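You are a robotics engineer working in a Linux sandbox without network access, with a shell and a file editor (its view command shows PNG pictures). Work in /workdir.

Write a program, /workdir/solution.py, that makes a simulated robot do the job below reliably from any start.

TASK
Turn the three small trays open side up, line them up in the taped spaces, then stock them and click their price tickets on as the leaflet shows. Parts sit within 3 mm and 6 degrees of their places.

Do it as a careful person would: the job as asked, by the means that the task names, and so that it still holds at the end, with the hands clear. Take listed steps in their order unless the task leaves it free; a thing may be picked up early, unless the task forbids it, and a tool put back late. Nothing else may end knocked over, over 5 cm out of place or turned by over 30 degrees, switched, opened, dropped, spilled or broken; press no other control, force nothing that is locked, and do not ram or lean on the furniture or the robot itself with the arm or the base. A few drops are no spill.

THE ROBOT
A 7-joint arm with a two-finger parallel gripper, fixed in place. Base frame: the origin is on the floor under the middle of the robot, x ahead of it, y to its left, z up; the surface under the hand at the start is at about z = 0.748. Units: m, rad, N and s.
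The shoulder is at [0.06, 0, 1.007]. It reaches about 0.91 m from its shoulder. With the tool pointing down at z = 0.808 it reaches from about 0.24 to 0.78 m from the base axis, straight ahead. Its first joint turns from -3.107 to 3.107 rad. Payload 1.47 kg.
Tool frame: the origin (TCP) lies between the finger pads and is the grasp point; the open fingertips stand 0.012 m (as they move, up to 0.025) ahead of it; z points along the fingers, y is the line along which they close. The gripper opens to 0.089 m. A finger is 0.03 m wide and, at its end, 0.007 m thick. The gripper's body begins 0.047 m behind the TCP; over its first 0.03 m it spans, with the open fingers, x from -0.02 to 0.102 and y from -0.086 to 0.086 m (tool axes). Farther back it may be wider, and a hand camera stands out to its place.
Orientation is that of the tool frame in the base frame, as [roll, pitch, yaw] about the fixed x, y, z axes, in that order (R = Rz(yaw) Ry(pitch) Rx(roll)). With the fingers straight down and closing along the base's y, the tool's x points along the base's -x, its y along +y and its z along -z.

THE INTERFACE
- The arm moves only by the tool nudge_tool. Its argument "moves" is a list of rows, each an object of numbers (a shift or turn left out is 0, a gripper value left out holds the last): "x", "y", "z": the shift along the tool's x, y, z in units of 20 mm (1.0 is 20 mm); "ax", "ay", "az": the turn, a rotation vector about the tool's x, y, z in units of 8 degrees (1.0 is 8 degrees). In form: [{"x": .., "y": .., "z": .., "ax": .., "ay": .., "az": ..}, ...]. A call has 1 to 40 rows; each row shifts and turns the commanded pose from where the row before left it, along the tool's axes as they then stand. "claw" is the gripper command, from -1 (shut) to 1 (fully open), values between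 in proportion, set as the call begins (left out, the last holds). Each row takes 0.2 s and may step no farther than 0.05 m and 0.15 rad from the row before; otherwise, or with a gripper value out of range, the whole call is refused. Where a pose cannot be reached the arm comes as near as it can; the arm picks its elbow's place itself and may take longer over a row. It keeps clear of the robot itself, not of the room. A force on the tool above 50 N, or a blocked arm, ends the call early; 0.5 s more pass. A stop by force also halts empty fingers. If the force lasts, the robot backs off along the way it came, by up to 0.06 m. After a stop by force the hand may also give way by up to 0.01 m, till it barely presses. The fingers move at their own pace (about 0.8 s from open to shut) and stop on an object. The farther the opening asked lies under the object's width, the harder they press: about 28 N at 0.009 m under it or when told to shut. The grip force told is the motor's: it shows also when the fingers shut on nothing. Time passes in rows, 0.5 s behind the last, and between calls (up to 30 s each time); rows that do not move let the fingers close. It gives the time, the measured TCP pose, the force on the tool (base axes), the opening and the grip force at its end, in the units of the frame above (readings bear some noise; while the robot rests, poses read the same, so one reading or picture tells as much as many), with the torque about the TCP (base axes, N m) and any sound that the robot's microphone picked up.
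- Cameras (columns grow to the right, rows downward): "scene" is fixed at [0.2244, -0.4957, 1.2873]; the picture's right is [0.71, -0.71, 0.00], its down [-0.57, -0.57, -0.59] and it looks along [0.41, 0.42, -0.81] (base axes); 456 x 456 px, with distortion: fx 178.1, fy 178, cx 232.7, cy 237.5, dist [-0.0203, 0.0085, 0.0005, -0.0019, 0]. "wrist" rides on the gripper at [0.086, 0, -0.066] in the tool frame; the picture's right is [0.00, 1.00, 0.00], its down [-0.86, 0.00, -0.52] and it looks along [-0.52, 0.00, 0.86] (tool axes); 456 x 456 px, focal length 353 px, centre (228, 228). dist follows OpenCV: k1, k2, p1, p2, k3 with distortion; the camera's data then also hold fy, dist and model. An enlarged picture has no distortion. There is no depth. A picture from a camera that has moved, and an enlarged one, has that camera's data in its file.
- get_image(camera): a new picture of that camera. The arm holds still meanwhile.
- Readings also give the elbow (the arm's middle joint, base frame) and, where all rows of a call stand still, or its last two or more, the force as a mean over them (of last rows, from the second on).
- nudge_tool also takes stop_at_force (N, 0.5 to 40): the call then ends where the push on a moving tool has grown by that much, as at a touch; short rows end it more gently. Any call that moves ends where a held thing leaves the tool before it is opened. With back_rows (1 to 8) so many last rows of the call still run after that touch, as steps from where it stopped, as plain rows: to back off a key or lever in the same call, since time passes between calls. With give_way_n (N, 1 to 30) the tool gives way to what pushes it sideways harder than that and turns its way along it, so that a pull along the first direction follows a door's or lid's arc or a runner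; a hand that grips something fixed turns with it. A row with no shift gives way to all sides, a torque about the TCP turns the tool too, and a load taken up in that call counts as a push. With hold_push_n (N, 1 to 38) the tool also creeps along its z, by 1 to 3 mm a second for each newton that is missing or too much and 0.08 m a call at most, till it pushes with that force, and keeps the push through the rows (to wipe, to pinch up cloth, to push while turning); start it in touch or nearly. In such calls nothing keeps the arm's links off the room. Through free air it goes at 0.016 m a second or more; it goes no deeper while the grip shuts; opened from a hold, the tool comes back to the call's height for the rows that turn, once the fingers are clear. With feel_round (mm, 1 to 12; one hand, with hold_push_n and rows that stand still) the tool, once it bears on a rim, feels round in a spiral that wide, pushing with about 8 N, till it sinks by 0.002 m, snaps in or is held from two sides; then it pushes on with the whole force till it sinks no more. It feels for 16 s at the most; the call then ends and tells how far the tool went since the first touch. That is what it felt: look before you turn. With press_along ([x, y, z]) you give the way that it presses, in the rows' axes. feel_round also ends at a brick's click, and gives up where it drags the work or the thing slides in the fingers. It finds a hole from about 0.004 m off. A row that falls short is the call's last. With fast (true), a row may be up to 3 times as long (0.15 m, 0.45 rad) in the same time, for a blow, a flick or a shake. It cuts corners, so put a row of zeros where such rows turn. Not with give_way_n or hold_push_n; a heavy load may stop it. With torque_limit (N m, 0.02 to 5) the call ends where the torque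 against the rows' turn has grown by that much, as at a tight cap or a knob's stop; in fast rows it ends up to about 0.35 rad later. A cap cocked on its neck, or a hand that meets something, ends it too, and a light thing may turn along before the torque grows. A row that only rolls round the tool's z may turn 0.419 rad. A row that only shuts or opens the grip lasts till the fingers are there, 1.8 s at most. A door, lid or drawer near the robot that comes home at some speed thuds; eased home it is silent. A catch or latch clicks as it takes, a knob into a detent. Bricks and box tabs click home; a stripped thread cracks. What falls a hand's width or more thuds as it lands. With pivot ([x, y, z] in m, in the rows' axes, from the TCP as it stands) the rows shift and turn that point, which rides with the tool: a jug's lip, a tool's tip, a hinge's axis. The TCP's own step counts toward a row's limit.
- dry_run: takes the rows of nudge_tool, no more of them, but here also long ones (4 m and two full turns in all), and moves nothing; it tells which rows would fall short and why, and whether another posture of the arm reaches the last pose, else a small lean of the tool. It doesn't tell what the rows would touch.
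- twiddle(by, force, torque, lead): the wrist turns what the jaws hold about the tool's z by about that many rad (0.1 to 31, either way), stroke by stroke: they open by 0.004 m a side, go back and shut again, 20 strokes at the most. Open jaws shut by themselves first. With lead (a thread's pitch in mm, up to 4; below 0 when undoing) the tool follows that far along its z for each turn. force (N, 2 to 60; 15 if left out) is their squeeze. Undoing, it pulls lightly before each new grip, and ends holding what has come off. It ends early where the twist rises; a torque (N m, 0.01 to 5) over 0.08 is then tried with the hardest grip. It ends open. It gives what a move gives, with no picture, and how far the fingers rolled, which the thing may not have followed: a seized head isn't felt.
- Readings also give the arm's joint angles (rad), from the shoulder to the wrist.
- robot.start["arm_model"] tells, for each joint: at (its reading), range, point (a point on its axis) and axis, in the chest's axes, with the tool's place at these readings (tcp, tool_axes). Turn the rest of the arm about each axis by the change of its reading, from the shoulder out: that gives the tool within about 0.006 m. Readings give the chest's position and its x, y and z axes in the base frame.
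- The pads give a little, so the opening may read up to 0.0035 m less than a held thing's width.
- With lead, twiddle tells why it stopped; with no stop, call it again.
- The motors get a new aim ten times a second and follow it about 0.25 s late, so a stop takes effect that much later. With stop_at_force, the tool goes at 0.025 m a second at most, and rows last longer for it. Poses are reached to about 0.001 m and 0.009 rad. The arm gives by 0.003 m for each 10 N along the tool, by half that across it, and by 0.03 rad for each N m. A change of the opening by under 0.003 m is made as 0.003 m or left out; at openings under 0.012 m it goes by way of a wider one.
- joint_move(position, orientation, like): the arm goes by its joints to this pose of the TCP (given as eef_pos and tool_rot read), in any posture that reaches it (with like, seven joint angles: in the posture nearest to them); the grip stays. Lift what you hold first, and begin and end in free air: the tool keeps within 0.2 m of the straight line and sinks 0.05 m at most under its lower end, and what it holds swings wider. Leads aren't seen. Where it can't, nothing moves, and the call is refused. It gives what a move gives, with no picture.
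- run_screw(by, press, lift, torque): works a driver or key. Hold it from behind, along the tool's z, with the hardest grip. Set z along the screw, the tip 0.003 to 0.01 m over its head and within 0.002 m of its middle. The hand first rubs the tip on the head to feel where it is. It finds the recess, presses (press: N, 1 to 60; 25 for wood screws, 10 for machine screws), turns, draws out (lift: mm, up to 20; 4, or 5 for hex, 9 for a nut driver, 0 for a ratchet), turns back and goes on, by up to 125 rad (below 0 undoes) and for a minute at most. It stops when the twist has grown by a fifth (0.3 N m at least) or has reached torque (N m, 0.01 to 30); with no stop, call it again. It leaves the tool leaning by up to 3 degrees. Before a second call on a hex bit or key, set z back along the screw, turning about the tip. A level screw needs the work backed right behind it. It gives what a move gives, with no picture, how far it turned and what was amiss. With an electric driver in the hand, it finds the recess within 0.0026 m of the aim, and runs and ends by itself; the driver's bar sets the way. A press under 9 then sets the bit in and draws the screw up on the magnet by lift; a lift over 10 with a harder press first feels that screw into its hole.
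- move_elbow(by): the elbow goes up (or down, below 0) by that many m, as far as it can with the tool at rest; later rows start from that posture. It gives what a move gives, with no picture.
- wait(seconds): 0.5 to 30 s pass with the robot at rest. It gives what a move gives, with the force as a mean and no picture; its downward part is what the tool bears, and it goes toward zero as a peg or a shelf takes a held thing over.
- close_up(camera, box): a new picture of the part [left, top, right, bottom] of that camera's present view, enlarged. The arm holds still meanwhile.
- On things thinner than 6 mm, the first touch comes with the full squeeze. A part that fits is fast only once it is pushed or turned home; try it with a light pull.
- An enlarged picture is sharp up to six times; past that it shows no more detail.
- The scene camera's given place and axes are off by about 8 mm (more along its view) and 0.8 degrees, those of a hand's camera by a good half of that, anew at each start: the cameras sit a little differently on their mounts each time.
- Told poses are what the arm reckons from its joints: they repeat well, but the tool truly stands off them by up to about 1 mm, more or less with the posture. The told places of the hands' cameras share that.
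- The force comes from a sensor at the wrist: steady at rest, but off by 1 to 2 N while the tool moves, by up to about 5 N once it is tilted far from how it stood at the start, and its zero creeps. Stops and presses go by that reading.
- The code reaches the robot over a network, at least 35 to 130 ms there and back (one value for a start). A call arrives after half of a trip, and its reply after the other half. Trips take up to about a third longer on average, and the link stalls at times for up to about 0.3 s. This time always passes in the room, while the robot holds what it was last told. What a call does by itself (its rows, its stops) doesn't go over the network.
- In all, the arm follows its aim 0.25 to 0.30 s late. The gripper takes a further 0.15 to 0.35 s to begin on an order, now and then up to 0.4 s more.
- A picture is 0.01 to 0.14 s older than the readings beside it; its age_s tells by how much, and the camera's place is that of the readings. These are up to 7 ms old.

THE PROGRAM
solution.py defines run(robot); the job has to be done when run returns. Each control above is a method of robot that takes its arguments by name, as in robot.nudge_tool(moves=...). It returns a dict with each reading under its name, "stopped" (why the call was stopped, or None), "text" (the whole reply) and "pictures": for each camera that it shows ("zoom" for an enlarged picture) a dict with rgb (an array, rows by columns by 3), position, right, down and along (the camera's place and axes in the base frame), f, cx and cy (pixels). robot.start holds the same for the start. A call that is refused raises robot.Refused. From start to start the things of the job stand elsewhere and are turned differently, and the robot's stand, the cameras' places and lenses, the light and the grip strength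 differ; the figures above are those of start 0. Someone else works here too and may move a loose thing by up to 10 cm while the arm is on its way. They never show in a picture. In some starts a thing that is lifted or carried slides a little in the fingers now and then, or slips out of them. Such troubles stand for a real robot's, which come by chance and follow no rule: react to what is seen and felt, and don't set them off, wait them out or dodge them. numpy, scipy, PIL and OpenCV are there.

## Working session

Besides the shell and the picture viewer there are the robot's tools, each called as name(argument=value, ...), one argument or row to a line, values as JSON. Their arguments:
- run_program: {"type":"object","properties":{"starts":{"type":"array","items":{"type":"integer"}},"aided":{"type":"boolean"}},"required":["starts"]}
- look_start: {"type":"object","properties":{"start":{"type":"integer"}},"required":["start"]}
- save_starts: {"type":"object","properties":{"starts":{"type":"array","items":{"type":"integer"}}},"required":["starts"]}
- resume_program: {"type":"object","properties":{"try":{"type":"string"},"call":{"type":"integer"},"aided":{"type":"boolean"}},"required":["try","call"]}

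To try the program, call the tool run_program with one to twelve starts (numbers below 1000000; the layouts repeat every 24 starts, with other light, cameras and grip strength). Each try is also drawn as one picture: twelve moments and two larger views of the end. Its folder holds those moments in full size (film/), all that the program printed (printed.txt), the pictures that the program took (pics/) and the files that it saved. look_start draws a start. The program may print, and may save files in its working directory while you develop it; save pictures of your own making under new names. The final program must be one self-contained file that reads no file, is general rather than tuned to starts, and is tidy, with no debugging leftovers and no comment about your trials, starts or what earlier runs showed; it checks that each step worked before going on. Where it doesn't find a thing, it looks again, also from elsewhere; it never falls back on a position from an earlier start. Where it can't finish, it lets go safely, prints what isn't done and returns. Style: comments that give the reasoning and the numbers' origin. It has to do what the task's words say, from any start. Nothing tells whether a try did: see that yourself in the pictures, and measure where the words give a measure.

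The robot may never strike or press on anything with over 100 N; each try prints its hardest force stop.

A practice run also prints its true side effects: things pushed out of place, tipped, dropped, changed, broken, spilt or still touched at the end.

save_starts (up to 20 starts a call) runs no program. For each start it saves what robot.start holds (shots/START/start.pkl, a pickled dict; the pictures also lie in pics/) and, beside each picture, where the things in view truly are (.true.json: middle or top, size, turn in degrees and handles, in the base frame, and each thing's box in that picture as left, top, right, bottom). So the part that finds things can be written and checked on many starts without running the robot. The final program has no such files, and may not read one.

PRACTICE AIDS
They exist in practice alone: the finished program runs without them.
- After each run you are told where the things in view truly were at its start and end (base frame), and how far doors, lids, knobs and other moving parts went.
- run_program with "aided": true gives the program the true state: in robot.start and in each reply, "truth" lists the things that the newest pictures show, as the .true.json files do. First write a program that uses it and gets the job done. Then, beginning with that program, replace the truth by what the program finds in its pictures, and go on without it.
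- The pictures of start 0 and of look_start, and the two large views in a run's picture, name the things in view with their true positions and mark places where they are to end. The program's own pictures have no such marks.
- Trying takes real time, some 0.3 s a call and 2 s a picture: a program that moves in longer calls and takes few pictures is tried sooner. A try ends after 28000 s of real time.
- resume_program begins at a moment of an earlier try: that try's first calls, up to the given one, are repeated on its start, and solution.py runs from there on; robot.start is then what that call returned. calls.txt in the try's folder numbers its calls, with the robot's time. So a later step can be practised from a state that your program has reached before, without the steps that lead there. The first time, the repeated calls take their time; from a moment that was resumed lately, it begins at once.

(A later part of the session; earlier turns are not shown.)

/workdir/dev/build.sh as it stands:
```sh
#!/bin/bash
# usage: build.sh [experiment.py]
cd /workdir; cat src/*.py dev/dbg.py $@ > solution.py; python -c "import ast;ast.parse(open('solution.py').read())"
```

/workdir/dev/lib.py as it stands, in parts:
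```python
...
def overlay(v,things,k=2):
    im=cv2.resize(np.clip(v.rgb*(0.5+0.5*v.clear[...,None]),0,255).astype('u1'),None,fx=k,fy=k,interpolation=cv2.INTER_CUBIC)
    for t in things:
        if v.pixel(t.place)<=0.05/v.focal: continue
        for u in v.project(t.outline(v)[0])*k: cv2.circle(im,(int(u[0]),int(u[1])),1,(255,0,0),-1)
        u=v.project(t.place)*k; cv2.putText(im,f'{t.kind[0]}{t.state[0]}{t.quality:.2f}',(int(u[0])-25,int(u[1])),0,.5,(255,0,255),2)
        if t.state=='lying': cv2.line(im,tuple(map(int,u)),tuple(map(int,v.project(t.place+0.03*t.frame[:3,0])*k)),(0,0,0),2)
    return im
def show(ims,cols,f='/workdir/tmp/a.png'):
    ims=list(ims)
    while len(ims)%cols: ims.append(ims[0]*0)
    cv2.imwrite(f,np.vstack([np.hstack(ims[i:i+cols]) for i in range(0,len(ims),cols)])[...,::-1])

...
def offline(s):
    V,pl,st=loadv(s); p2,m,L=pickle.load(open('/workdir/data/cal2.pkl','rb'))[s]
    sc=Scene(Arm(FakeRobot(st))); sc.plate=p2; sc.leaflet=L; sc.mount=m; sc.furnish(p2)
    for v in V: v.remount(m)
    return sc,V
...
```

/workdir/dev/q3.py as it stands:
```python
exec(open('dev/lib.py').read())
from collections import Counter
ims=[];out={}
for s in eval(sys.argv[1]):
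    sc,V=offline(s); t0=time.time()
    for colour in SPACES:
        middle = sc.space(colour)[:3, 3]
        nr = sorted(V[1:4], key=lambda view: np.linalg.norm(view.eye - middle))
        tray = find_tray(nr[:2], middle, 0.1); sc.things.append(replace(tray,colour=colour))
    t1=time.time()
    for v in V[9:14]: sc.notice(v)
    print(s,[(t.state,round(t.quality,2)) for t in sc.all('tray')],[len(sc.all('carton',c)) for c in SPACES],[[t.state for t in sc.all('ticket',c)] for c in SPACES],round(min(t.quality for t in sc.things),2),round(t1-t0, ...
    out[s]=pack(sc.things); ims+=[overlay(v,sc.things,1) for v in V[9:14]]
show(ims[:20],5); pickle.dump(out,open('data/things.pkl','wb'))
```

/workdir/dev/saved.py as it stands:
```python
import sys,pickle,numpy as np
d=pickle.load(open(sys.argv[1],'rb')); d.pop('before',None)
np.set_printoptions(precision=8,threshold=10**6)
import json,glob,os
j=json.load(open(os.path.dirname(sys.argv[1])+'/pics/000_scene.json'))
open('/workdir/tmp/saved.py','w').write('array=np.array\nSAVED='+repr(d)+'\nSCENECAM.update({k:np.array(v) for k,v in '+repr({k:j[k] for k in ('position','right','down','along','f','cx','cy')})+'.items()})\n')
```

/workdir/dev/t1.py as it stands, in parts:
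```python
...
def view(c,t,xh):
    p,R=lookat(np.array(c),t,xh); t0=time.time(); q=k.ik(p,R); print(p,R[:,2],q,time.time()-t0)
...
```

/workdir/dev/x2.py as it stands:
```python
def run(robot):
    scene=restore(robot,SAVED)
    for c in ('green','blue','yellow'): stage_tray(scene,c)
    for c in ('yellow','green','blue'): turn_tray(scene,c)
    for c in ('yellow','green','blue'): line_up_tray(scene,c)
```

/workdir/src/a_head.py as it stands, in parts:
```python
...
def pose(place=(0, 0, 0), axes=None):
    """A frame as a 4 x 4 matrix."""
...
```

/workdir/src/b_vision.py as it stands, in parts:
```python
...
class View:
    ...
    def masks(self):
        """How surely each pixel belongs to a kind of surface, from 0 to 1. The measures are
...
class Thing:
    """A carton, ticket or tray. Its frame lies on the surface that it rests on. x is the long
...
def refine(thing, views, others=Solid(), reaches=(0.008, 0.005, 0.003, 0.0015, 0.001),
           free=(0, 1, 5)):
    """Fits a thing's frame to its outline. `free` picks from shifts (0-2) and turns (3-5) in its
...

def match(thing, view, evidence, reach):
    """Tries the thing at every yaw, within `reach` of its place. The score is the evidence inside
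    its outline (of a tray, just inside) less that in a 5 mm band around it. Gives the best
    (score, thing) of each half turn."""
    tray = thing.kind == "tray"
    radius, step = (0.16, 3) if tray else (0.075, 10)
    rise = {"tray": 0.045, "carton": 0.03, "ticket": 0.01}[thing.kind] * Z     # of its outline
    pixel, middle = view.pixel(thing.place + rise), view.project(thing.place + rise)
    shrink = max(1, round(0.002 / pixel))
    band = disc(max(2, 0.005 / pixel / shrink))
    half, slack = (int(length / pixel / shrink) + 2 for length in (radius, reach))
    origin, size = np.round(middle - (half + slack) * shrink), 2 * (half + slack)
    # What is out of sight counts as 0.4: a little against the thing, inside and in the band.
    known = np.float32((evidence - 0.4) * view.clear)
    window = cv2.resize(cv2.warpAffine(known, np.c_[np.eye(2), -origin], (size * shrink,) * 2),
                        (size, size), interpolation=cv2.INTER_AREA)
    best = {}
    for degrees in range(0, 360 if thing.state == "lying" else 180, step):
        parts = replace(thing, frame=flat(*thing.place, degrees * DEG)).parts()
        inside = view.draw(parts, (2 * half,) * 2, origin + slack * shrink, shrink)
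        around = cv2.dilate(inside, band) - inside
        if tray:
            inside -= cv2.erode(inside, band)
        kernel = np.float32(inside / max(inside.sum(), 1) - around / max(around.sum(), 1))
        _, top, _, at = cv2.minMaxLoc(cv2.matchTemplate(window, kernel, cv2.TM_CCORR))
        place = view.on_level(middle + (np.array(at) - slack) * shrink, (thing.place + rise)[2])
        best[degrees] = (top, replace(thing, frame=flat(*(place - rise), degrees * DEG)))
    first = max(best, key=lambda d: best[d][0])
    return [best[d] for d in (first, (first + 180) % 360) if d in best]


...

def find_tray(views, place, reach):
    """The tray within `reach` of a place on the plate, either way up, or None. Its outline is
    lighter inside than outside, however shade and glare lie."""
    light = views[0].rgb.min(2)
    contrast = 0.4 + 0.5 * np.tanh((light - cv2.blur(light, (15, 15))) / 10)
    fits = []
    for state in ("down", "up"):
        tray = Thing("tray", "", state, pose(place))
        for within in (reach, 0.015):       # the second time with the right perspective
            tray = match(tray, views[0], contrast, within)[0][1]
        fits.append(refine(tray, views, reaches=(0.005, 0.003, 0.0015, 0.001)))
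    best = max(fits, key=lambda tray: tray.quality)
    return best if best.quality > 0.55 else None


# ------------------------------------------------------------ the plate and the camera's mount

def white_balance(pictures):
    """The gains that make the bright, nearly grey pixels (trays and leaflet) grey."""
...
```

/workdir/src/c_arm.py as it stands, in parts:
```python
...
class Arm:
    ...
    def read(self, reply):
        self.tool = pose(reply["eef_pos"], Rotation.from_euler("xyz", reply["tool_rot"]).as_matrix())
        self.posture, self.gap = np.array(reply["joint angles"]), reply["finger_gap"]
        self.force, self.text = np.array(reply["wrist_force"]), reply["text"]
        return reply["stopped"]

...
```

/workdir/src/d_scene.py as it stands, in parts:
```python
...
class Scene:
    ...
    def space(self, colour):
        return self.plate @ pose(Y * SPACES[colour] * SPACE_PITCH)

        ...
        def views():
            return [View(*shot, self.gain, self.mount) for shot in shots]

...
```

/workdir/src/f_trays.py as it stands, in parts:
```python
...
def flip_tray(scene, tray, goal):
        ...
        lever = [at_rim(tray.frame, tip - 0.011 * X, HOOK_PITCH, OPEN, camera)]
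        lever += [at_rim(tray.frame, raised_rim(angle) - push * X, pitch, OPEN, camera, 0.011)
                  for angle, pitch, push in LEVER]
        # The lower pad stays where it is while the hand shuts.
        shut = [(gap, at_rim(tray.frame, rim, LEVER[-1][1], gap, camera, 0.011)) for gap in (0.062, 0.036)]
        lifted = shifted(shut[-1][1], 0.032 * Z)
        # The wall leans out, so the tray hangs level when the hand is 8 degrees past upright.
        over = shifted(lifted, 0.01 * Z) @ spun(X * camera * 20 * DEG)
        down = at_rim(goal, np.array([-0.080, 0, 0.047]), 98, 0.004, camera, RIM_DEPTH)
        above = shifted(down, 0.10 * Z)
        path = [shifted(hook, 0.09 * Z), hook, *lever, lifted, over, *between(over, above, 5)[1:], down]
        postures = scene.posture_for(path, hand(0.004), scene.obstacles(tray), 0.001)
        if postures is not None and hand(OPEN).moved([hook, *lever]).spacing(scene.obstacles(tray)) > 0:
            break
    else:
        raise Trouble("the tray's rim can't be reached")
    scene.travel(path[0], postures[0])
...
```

View /workdir/tmp/a.png

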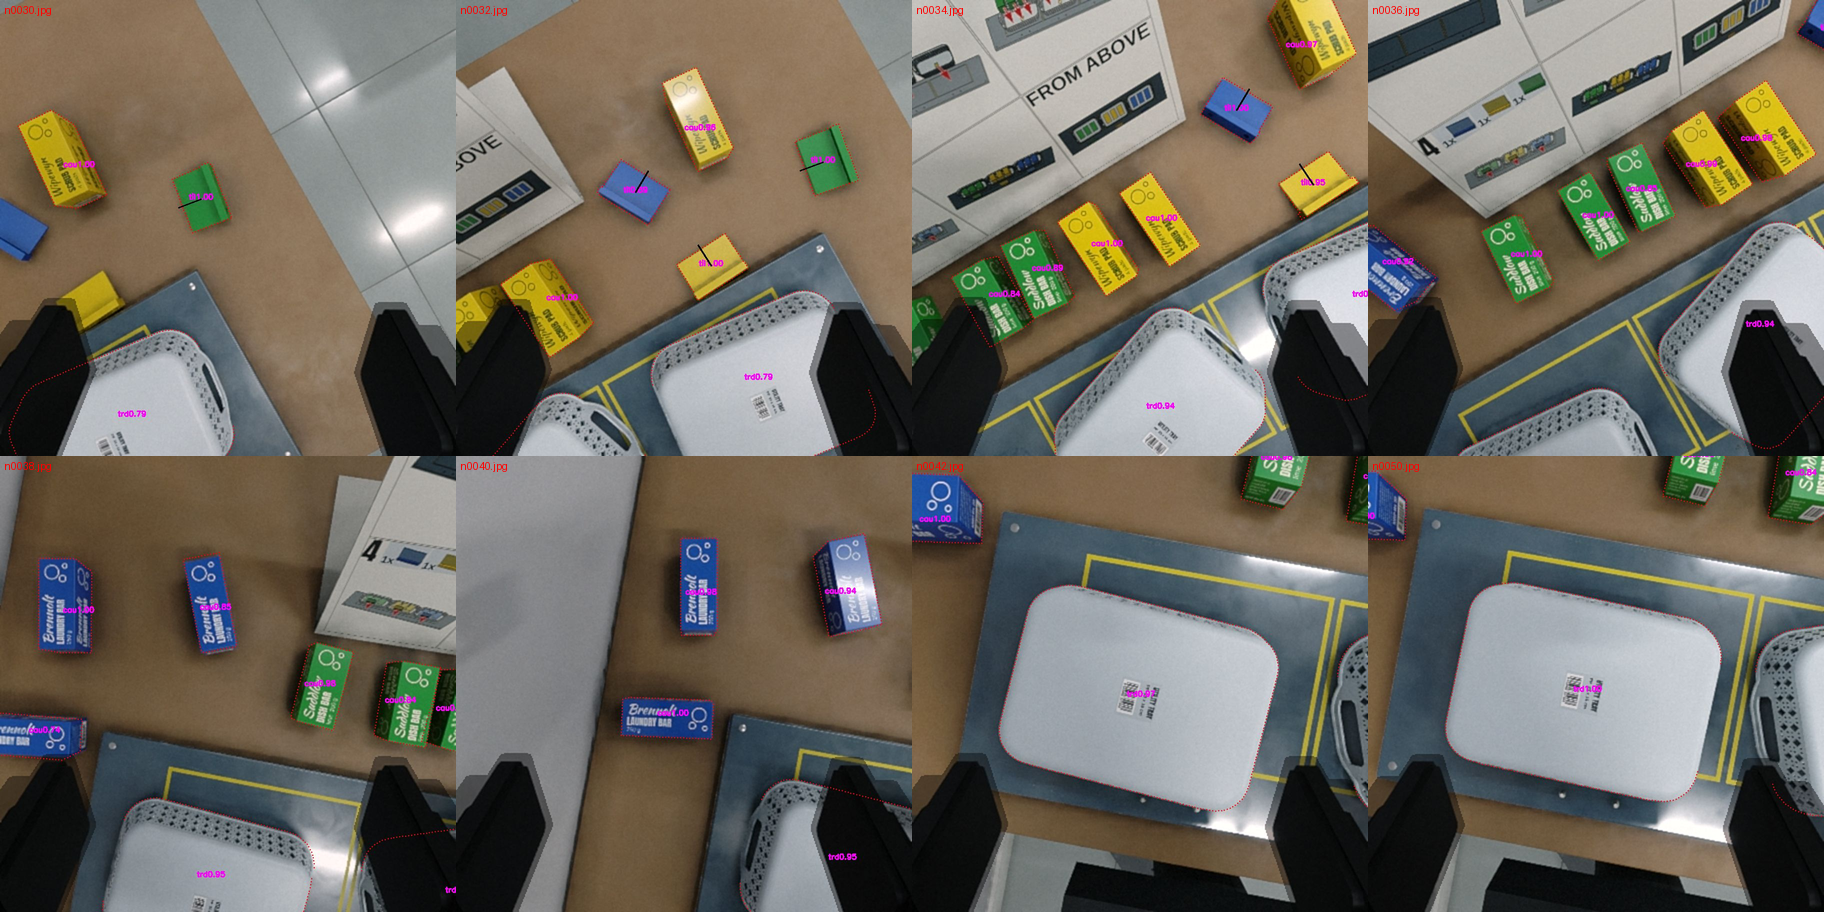

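```bash
cd /workdir && python - <<'E'
import re
s=open('src/b_vision.py').read()
old=s[s.index('def find_tray('):s.index('# ------------------------------------------------------------ the plate and')]
new='''def find_tray(views, place, reach):
    """The tray within `reach` of a place on the plate, either way up, or None. An upturned one
    shows as a pale patch. An upright one is shaded and may be stocked, but its outline is still
    lighter inside than outside."""
    light = views[0].rgb.min(2)
    contrast = 0.4 + 0.5 * np.tanh((light - cv2.blur(light, (15, 15))) / 10)
    fits = []
    for state, evidence, hollow in (("down", views[0].masks["pale"], False), ("down", contrast, True),
                                    ("up", contrast, True)):
        tray = Thing("tray", "", state, pose(place))
        for within in (reach, 0.015):       # the second time with the right perspective
            tray = match(tray, views[0], evidence, within, hollow)[0][1]
        fits.append(refine(tray, views, reaches=(0.005, 0.003, 0.0015, 0.001)))
    best = max(fits, key=lambda tray: tray.quality)
    return best if best.quality > 0.55 else None


'''
s=s.replace(old,new)
s=s.replace('def match(thing, view, evidence, reach):','def match(thing, view, evidence, reach, hollow=False):')
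s=s.replace('its outline (of a tray, just inside) less','its outline (if hollow, just inside) less')
s=s.replace('''    tray = thing.kind == "tray"
    radius, step = (0.16, 3) if tray else (0.075, 10)''','''    radius, step = (0.16, 3) if thing.kind == "tray" else (0.075, 10)''')
s=s.replace('''        if tray:
            inside -= cv2.erode''','''        if hollow:
            inside -= cv2.erode''')
open('src/b_vision.py','w').write(s)
E
python dev/q3.py "range(20)"
```

```text
0 [('down', 0.94), ('down', 0.94), ('up', 0.62)] [3, 3, 3] [['lying'], ['lying'], ['lying']] 0.62 3.3 1.6
1 [('down', 1.0), ('down', 0.93), ('down', 0.87)] [3, 3, 3] [['lying'], ['lying'], ['lying']] 0.63 3.2 1.7
2 [('down', 1.0), ('down', 0.92), ('down', 0.89)] [3, 3, 3] [['lying'], ['lying'], ['lying']] 0.85 3.2 1.3
3 [('down', 1.0), ('down', 1.0), ('down', 0.85)] [3, 3, 3] [['lying'], ['lying'], ['lying']] 0.85 3.3 1.5
4 [('down', 1.0), ('down', 0.87), ('down', 0.83)] [3, 3, 3] [['lying'], ['lying'], ['lying']] 0.75 3.3 1.5
5 [('down', 0.88), ('down', 0.88), ('up', 0.69)] [3, 3, 3] [['lying'], ['lying'], ['lying']] 0.69 3.3 1.4
6 [('down', 1.0), ('down', 0.97), ('down', 0.84)] [3, 3, 3] [['lying'], ['lying'], ['lying']] 0.78 3.0 1.5
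7 [('down', 0.97), ('down', 1.0), ('down', 0.99)] [3, 3, 3] [['lying'], ['lying'], ['lying']] 0.85 3.0 1.7
8 [('down', 1.0), ('down', 0.92), ('down', 0.86)] [3, 3, 3] [['lying'], ['lying'], ['up']] 0.81 3.2 1.4
9 [('down', 0.98), ('down', 0.96), ('down', 0.91)] [3, 3, 3] [['lying'], ['lying'], ['lying']] 0.79 3.2 1.6
10 [('down', 0.98), ('down', 0.91), ('down', 0.8)] [3, 3, 3] [['lying'], ['lying'], ['lying']] 0.8 3.0 1.4
11 [('down', 1.0), ('down', 1.0), ('down', 0.96)] [3, 3, 3] [[], ['lying'], ['lying']] 0.84 3.1 1.4
12 [('down', 1.0), ('down', 1.0), ('down', 1.0)] [3, 3, 3] [['lying'], ['lying'], ['lying']] 0.84 3.1 1.6
13 [('down', 1.0), ('down', 0.95), ('down', 0.85)] [3, 3, 3] [['lying'], [], ['lying']] 0.85 3.1 1.5
14 [('down', 0.97), ('down', 0.9), ('down', 0.78)] [3, 3, 3] [['lying'], ['lying'], ['lying']] 0.77 3.3 1.7
15 [('down', 0.98), ('down', 0.9), ('down', 0.85)] [3, 3, 3] [['lying'], ['lying'], ['lying']] 0.83 3.4 1.5
16 [('down', 0.85), ('down', 0.92), ('down', 0.91)] [3, 3, 3] [['lying'], ['lying'], ['lying']] 0.8 3.5 1.6
17 [('down', 1.0), ('down', 1.0), ('down', 0.89)] [3, 3, 3] [['lying'], ['lying'], ['lying']] 0.81 3.5 1.7
18 [('down', 1.0), ('down', 1.0), ('down', 1.0)] [3, 3, 3] [['lying'], ['lying'], ['lying']] 0.71 3.4 1.6
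19 [('down', 0.97), ('down', 0.97), ('down', 0.88)] [3, 3, 3] [['lying'], ['lying'], ['lying']] 0.87 3.3 1.4
```

```bash
cd /workdir && cat > dev/q7.py <<'E'
exec(open('dev/lib.py').read())
ims=[]
for s in (0,5,14):
    sc,V=offline(s)
    middle = sc.space('blue')[:3, 3]
    nr = sorted(V[1:4], key=lambda view: np.linalg.norm(view.eye - middle))
    v=nr[0]; light = v.rgb.min(2)
    contrast = 0.4 + 0.5 * np.tanh((light - cv2.blur(light, (15, 15))) / 10)
    for state, evidence, hollow in (("down", v.masks["pale"], False), ("down", contrast, True),("up", contrast, True)):
        tray = Thing("tray", "", state, pose(middle))
        for within in (0.1, 0.015):
            tray = match(tray, v, evidence, within, hollow)[0][1]
        f=refine(tray, nr[:2], reaches=(0.005, 0.003, 0.0015, 0.001))
        ims.append(overlay(v,[tray,f],1))
    ims.append(np.uint8(np.repeat(v.masks['pale'][...,None],3,2)*255))
show(ims,4)
E
python dev/q7.py
```

```text
(no output)
```

View /workdir/tmp/a.png

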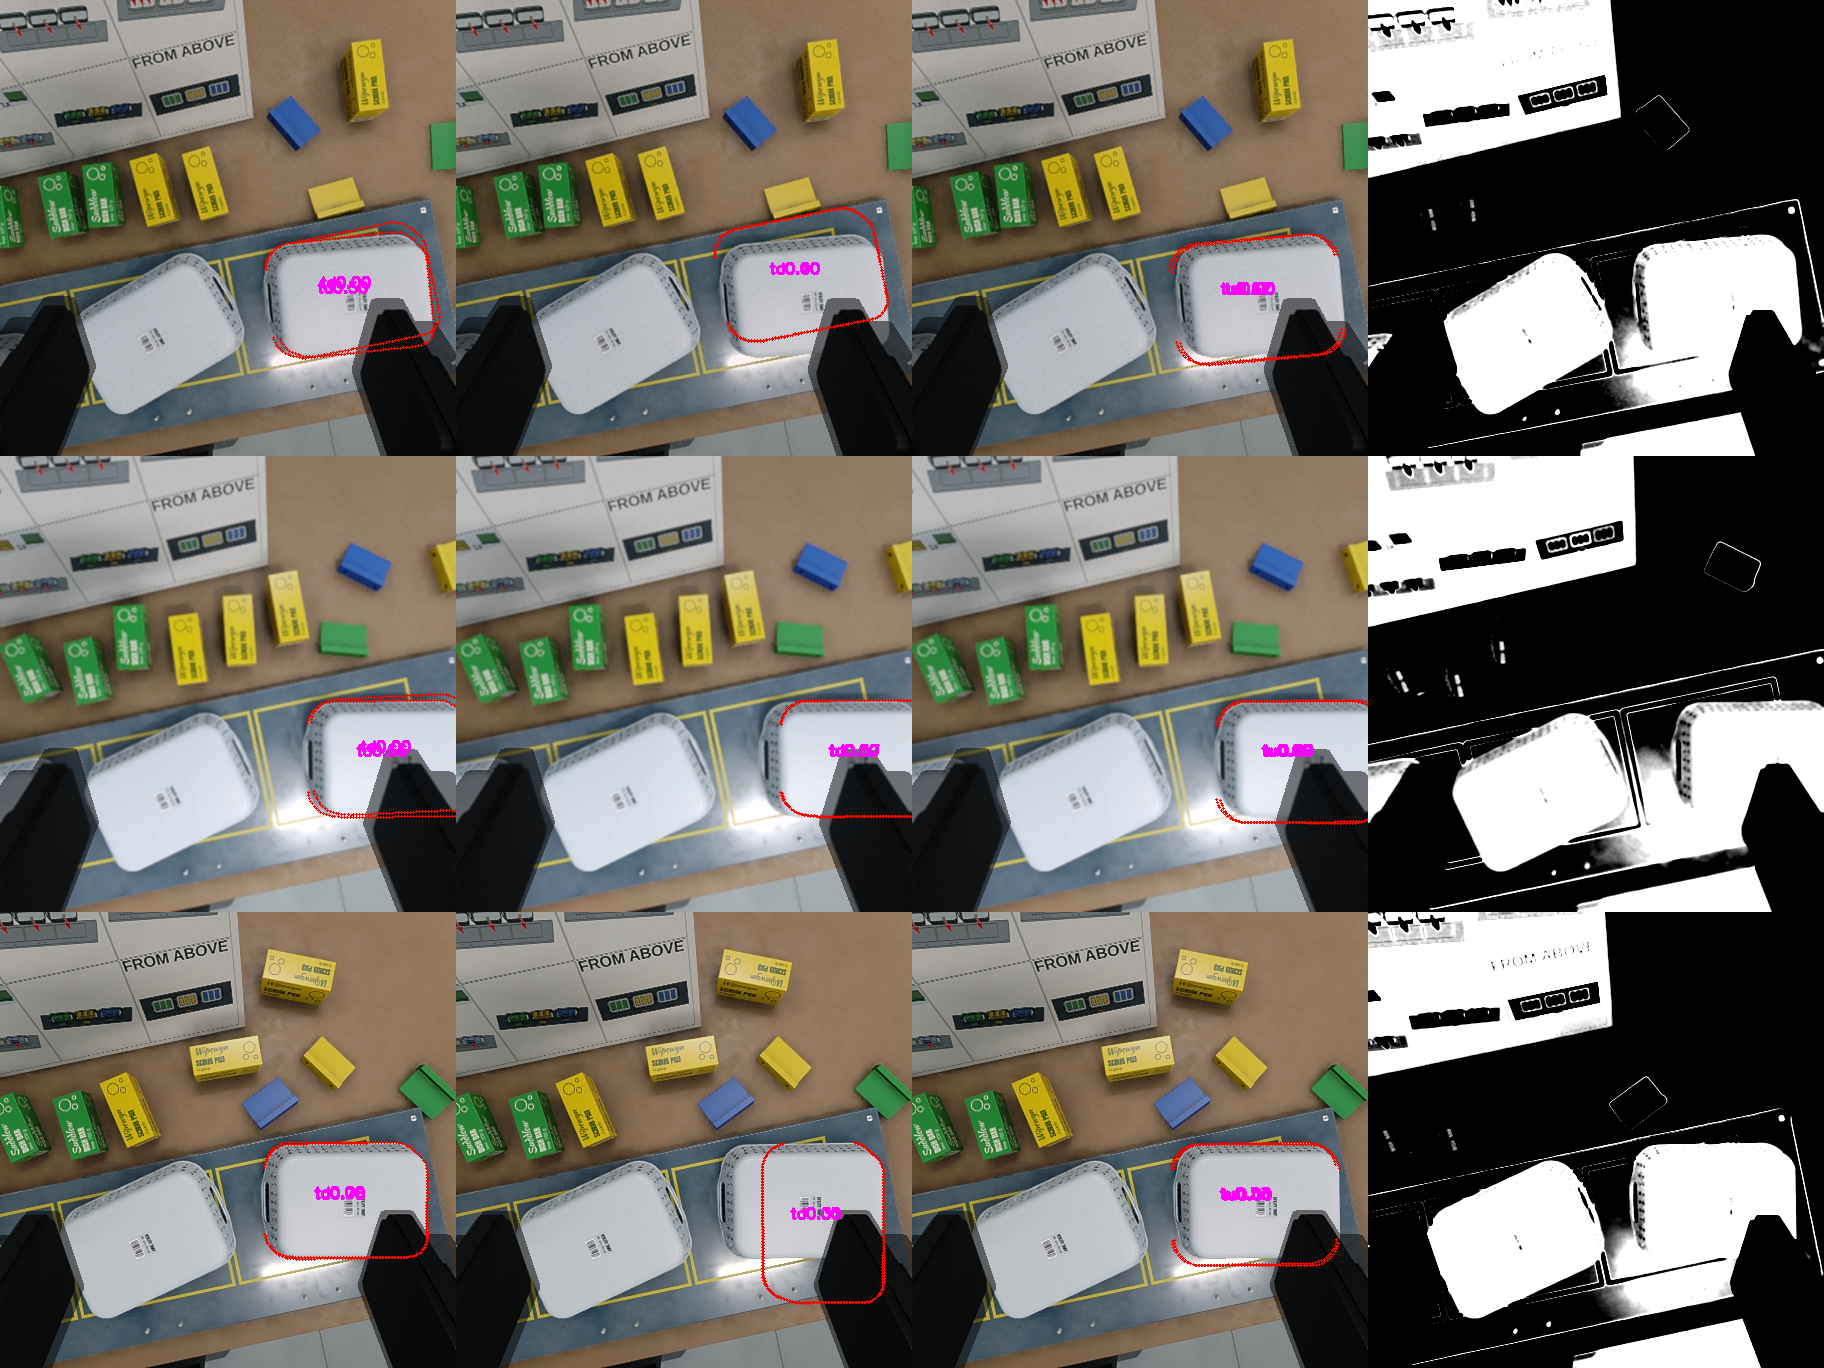

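```bash
cd /workdir && python - <<'E'
s=open('src/b_vision.py').read()
old=s[s.index('def find_tray('):s.index('# ------------------------------------------------------------ the plate and')]
new='''def find_tray(views, place, reach):
    """The tray within `reach` of a place on the plate, either way up, or None. An upturned one
    shows as a pale patch. An upright one is shaded and may be stocked, but its outline is still
    lighter inside than outside. A right fit has a quality of 0.8 to 1, a wrong one under 0.7."""
    def fitted(tray):
        return refine(tray, views, reaches=(0.008, 0.005, 0.003, 0.0015, 0.001))

    fits = []
    for view in views:
        light = view.rgb.min(2)
        contrast = 0.4 + 0.5 * np.tanh((light - cv2.blur(light, (15, 15))) / 10)
        for state, evidence in (("down", view.masks["pale"]), ("down", contrast), ("up", contrast)):
            tray = Thing("tray", "", state, pose(place))
            for within in (reach, 0.015):       # the second time with the right perspective
                tray = match(tray, view, evidence, within, hollow=evidence is contrast)[0][1]
            fits.append(fitted(tray))
    best = max(fits, key=lambda tray: tray.quality)
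    other = fitted(replace(best, state="up" if best.state == "down" else "down"))
    best = max(best, other, key=lambda tray: tray.quality)
    return best if best.quality > 0.72 else None


'''
s=s.replace(old,new)
open('src/b_vision.py','w').write(s)
E
sed -i 's/sc.things.append(replace(tray,colour=colour))/sc.things.append(replace(tray or Thing("tray",colour,"down",sc.space(colour)),colour=colour))/' dev/q3.py
python dev/q3.py "range(20)"
```

```text
0 [('down', 0.94), ('down', 0.94), ('down', 0.8)] [3, 3, 3] [['lying'], ['lying'], ['lying']] 0.76 7.5 1.7
1 [('down', 1.0), ('down', 0.93), ('down', 0.87)] [3, 3, 3] [['lying'], ['lying'], ['lying']] 0.63 7.8 1.7
2 [('down', 1.0), ('down', 0.92), ('down', 0.89)] [3, 3, 3] [['lying'], ['lying'], ['lying']] 0.85 7.2 1.4
3 [('down', 1.0), ('down', 1.0), ('down', 0.85)] [3, 3, 3] [['lying'], ['lying'], ['lying']] 0.85 7.4 1.5
4 [('down', 1.0), ('down', 0.87), ('down', 0.83)] [3, 3, 3] [['lying'], ['lying'], ['lying']] 0.75 7.1 1.5
5 [('down', 0.88), ('down', 0.88), ('down', 0.0)] [3, 3, 3] [['lying'], ['lying'], ['lying']] 0.0 7.1 1.5
6 [('down', 1.0), ('down', 0.97), ('down', 0.84)] [3, 3, 3] [['lying'], ['lying'], ['lying']] 0.78 7.5 1.5
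7 [('down', 0.97), ('down', 1.0), ('down', 0.99)] [3, 3, 3] [['lying'], ['lying'], ['lying']] 0.85 7.1 1.7
8 [('down', 1.0), ('down', 0.92), ('down', 0.86)] [3, 3, 3] [['lying'], ['lying'], ['up']] 0.81 7.9 2.0
9 [('down', 0.98), ('down', 0.96), ('down', 0.88)] [3, 3, 3] [['lying'], ['lying'], ['lying']] 0.79 8.9 1.9
10 [('down', 0.98), ('down', 0.91), ('down', 0.8)] [3, 3, 3] [['lying'], ['lying'], ['lying']] 0.8 8.8 1.8
11 [('down', 1.0), ('down', 1.0), ('down', 0.95)] [3, 3, 3] [[], ['lying'], ['lying']] 0.84 8.7 1.9
12 [('down', 1.0), ('down', 1.0), ('down', 1.0)] [3, 3, 3] [['lying'], ['lying'], ['lying']] 0.84 8.4 1.9
13 [('down', 1.0), ('down', 0.95), ('down', 0.85)] [3, 3, 3] [['lying'], [], ['lying']] 0.85 8.3 2.0
14 [('down', 0.97), ('down', 0.9), ('down', 0.76)] [3, 3, 3] [['lying'], ['lying'], ['lying']] 0.76 9.0 2.0
15 [('down', 0.98), ('down', 0.9), ('down', 0.84)] [3, 3, 3] [['lying'], ['lying'], ['lying']] 0.83 8.8 1.7
16 [('down', 0.85), ('down', 0.92), ('down', 0.91)] [3, 3, 3] [['lying'], ['lying'], ['lying']] 0.8 9.0 1.9
17 [('down', 1.0), ('down', 1.0), ('down', 0.92)] [3, 3, 3] [['lying'], ['lying'], ['lying']] 0.81 8.9 2.0
18 [('down', 1.0), ('down', 1.0), ('down', 1.0)] [3, 3, 3] [['lying'], ['lying'], ['lying']] 0.71 9.5 2.1
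19 [('down', 0.97), ('down', 0.97), ('down', 0.88)] [3, 3, 3] [['lying'], ['lying'], ['lying']] 0.87 8.9 1.7
```

```bash
cd /workdir && sed -i 's/np.array(\[-0.080, 0, 0.047\])/np.array([-0.076, 0, 0.047])/' src/f_trays.py && python dev/saved.py runs/021_start0/n0066.pkl && dev/build.sh tmp/saved.py dev/x2.py
```

```text
(no output)
```

resume_program(
  try="021_start0",
  call=65,
)

```text
start 0: the program crashed; ended at 303 s after 141 calls; force stops 0; side effects: none; picture: runs/027_start0/film.png
truly, at the start (base frame, m): 
truly, at the end (base frame, m): small basket tray middle [0.402, 0.134, 0.786], turned -90.0 degrees; small basket tray middle [0.399, -0.106, 0.786], turned -90.0 degrees; small basket tray middle [0.398, -0.345, 0.786], turned -90.0 degrees; dish bar pack middle [0.615, 0.092, 0.76], turned -3.0 degrees; dish bar pack middle [0.614, -0.008, 0.76], turned 1.0 degrees; dish bar pack middle [0.615, -0.071, 0.76], turned -5.0 degrees; scrub pad pack middle [0.605, -0.15, 0.767], turned 4.0 degrees; scrub pad pack middle [0.6, -0.224, 0.767], turned 5.0 degrees; scrub pad pack middle [0.699, -0.475, 0.767], turned -5.0 degrees; laundry bar pack middle [0.65, 0.4, 0.763], turned 10.0 degrees; laundry bar pack middle [0.681, 0.233, 0.763], turned 21.0 degrees; price ticket middle [0.587, -0.591, 0.747], turned 171.0 degrees; price ticket middle [0.544, -0.409, 0.747], turned 94.0 degrees; price ticket middle [0.668, -0.372, 0.747], turned 29.0 degrees; leaflet middle [0.779, -0.1, 0.873], turned -88.0 degrees
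yellow up [-0.8 -0.7] 0.22 0.97
[50 t161 cpu11] seen green down [-28.2  12.9] -0.43 0.97
[56 t177 cpu11] levered tool [348.  145.9 919.8] err [0.2 0.2 0.3] F [-0.8  0.8 -1.5] gap 88.7 []
[61 t183 cpu11] lifted tool [372.  145.8 934.6] err [ 0.4  0.4 -0.1] F [-0.9  0.7 -2.3] gap 2.7 []
[63 t186 cpu11] above tool [322.5 133.3 904.7] err [0.5 0.6 0.7] F [ 0.1 -0.3 -0.5] gap 2.7 []
[66 t190 cpu11] down tool [322.4 133.4 819.1] err [0. 0. 0.] F [ 0.1 -0.4  2.4] gap 3.2 []
[75 t201 cpu14] seen green up [-1.3 -0.5] -0.08 1.0
[77 t205 cpu15] seen blue down [-28.9 -11. ] 1.52 0.91
[83 t221 cpu15] levered tool [ 345.6 -354.8  919.1] err [-0.1  0.2 -0.4] F [-0.9  0.8 -1.7] gap 88.7 []
[88 t227 cpu15] lifted tool [ 369.4 -354.2  935.1] err [-0.   0.2  0.4] F [-0.9  0.6 -2.2] gap 2.7 []
[90 t231 cpu15] above tool [ 320.9 -343.2  905.2] err [0.3 0.1 1.2] F [ 0.4 -0.4 -0.6] gap 2.7 []
[93 t234 cpu15] down tool [ 320.4 -343.6  819.1] err [0. 0. 0.] F [ 0.1 -0.1  1.8] gap 3.2 []
[99 t242 cpu17] seen blue up [-1.3 -1.6] -0.15 1.0
[101 t244 cpu18] seen yellow up [-0.7 -0.7] 0.22 0.96
[103 t248 cpu20] seen green up [-1.6 -0.1] -0.09 0.95
[107 t255 cpu20] pressed 3.0 [ 0.4 -0.5  1. ] [-2.9 -1.4  9.5]
[108 t256 cpu20] dragged [ 1.2 -0.1  1. ] [-2.1 -0.5  9.3]
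[111 t259 cpu21] seen green up [1.3 0.5] -0.08 0.96
[115 t267 cpu21] pressed 3.0 [1.1 0.5 0.9] [-3.1 -1.3  9.7]
[116 t268 cpu21] dragged [2.5 0.9 1. ] [ 0.  -0.7  8.3]
[119 t271 cpu23] seen green up [1.7 0.7] -0.07 0.95
[123 t279 cpu23] pressed 3.0 [1.5 0.5 0.9] [-3.  -1.1  9.7]
[124 t280 cpu23] dragged [3.3 1.  1. ] [1.2 0.8 7.6]
[127 t282 cpu24] seen green up [1.4 0.9] -0.02 0.95
[131 t290 cpu24] pressed 3.0 [0.9 0.8 0.9] [-3.1 -1.5  9.5]
[132 t291 cpu24] dragged [2.4 1.7 1. ] [-1.6  0.5  8.7]
[135 t294 cpu26] seen green up [1.8 1. ] -0.04 0.95
[139 t301 cpu26] pressed 3.0 [1.1 0.3 1. ] [-3.1 -1.3  9.9]
[140 t302 cpu26] dragged [3.  1.2 1.1] [1.3 0.5 7.2]
Traceback (most recent call last):
  File "solution.py", line 1410, in run
    for c in ('yellow','green','blue'): line_up_tray(scene,c)
                                        ~~~~~~~~~~~~^^^^^^^^^
  File "solution.py", line 1294, in line_up_tray
    raise Trouble("the tray doesn't come to its space")
<run_path>.Trouble: the tray doesn't come to its space
```

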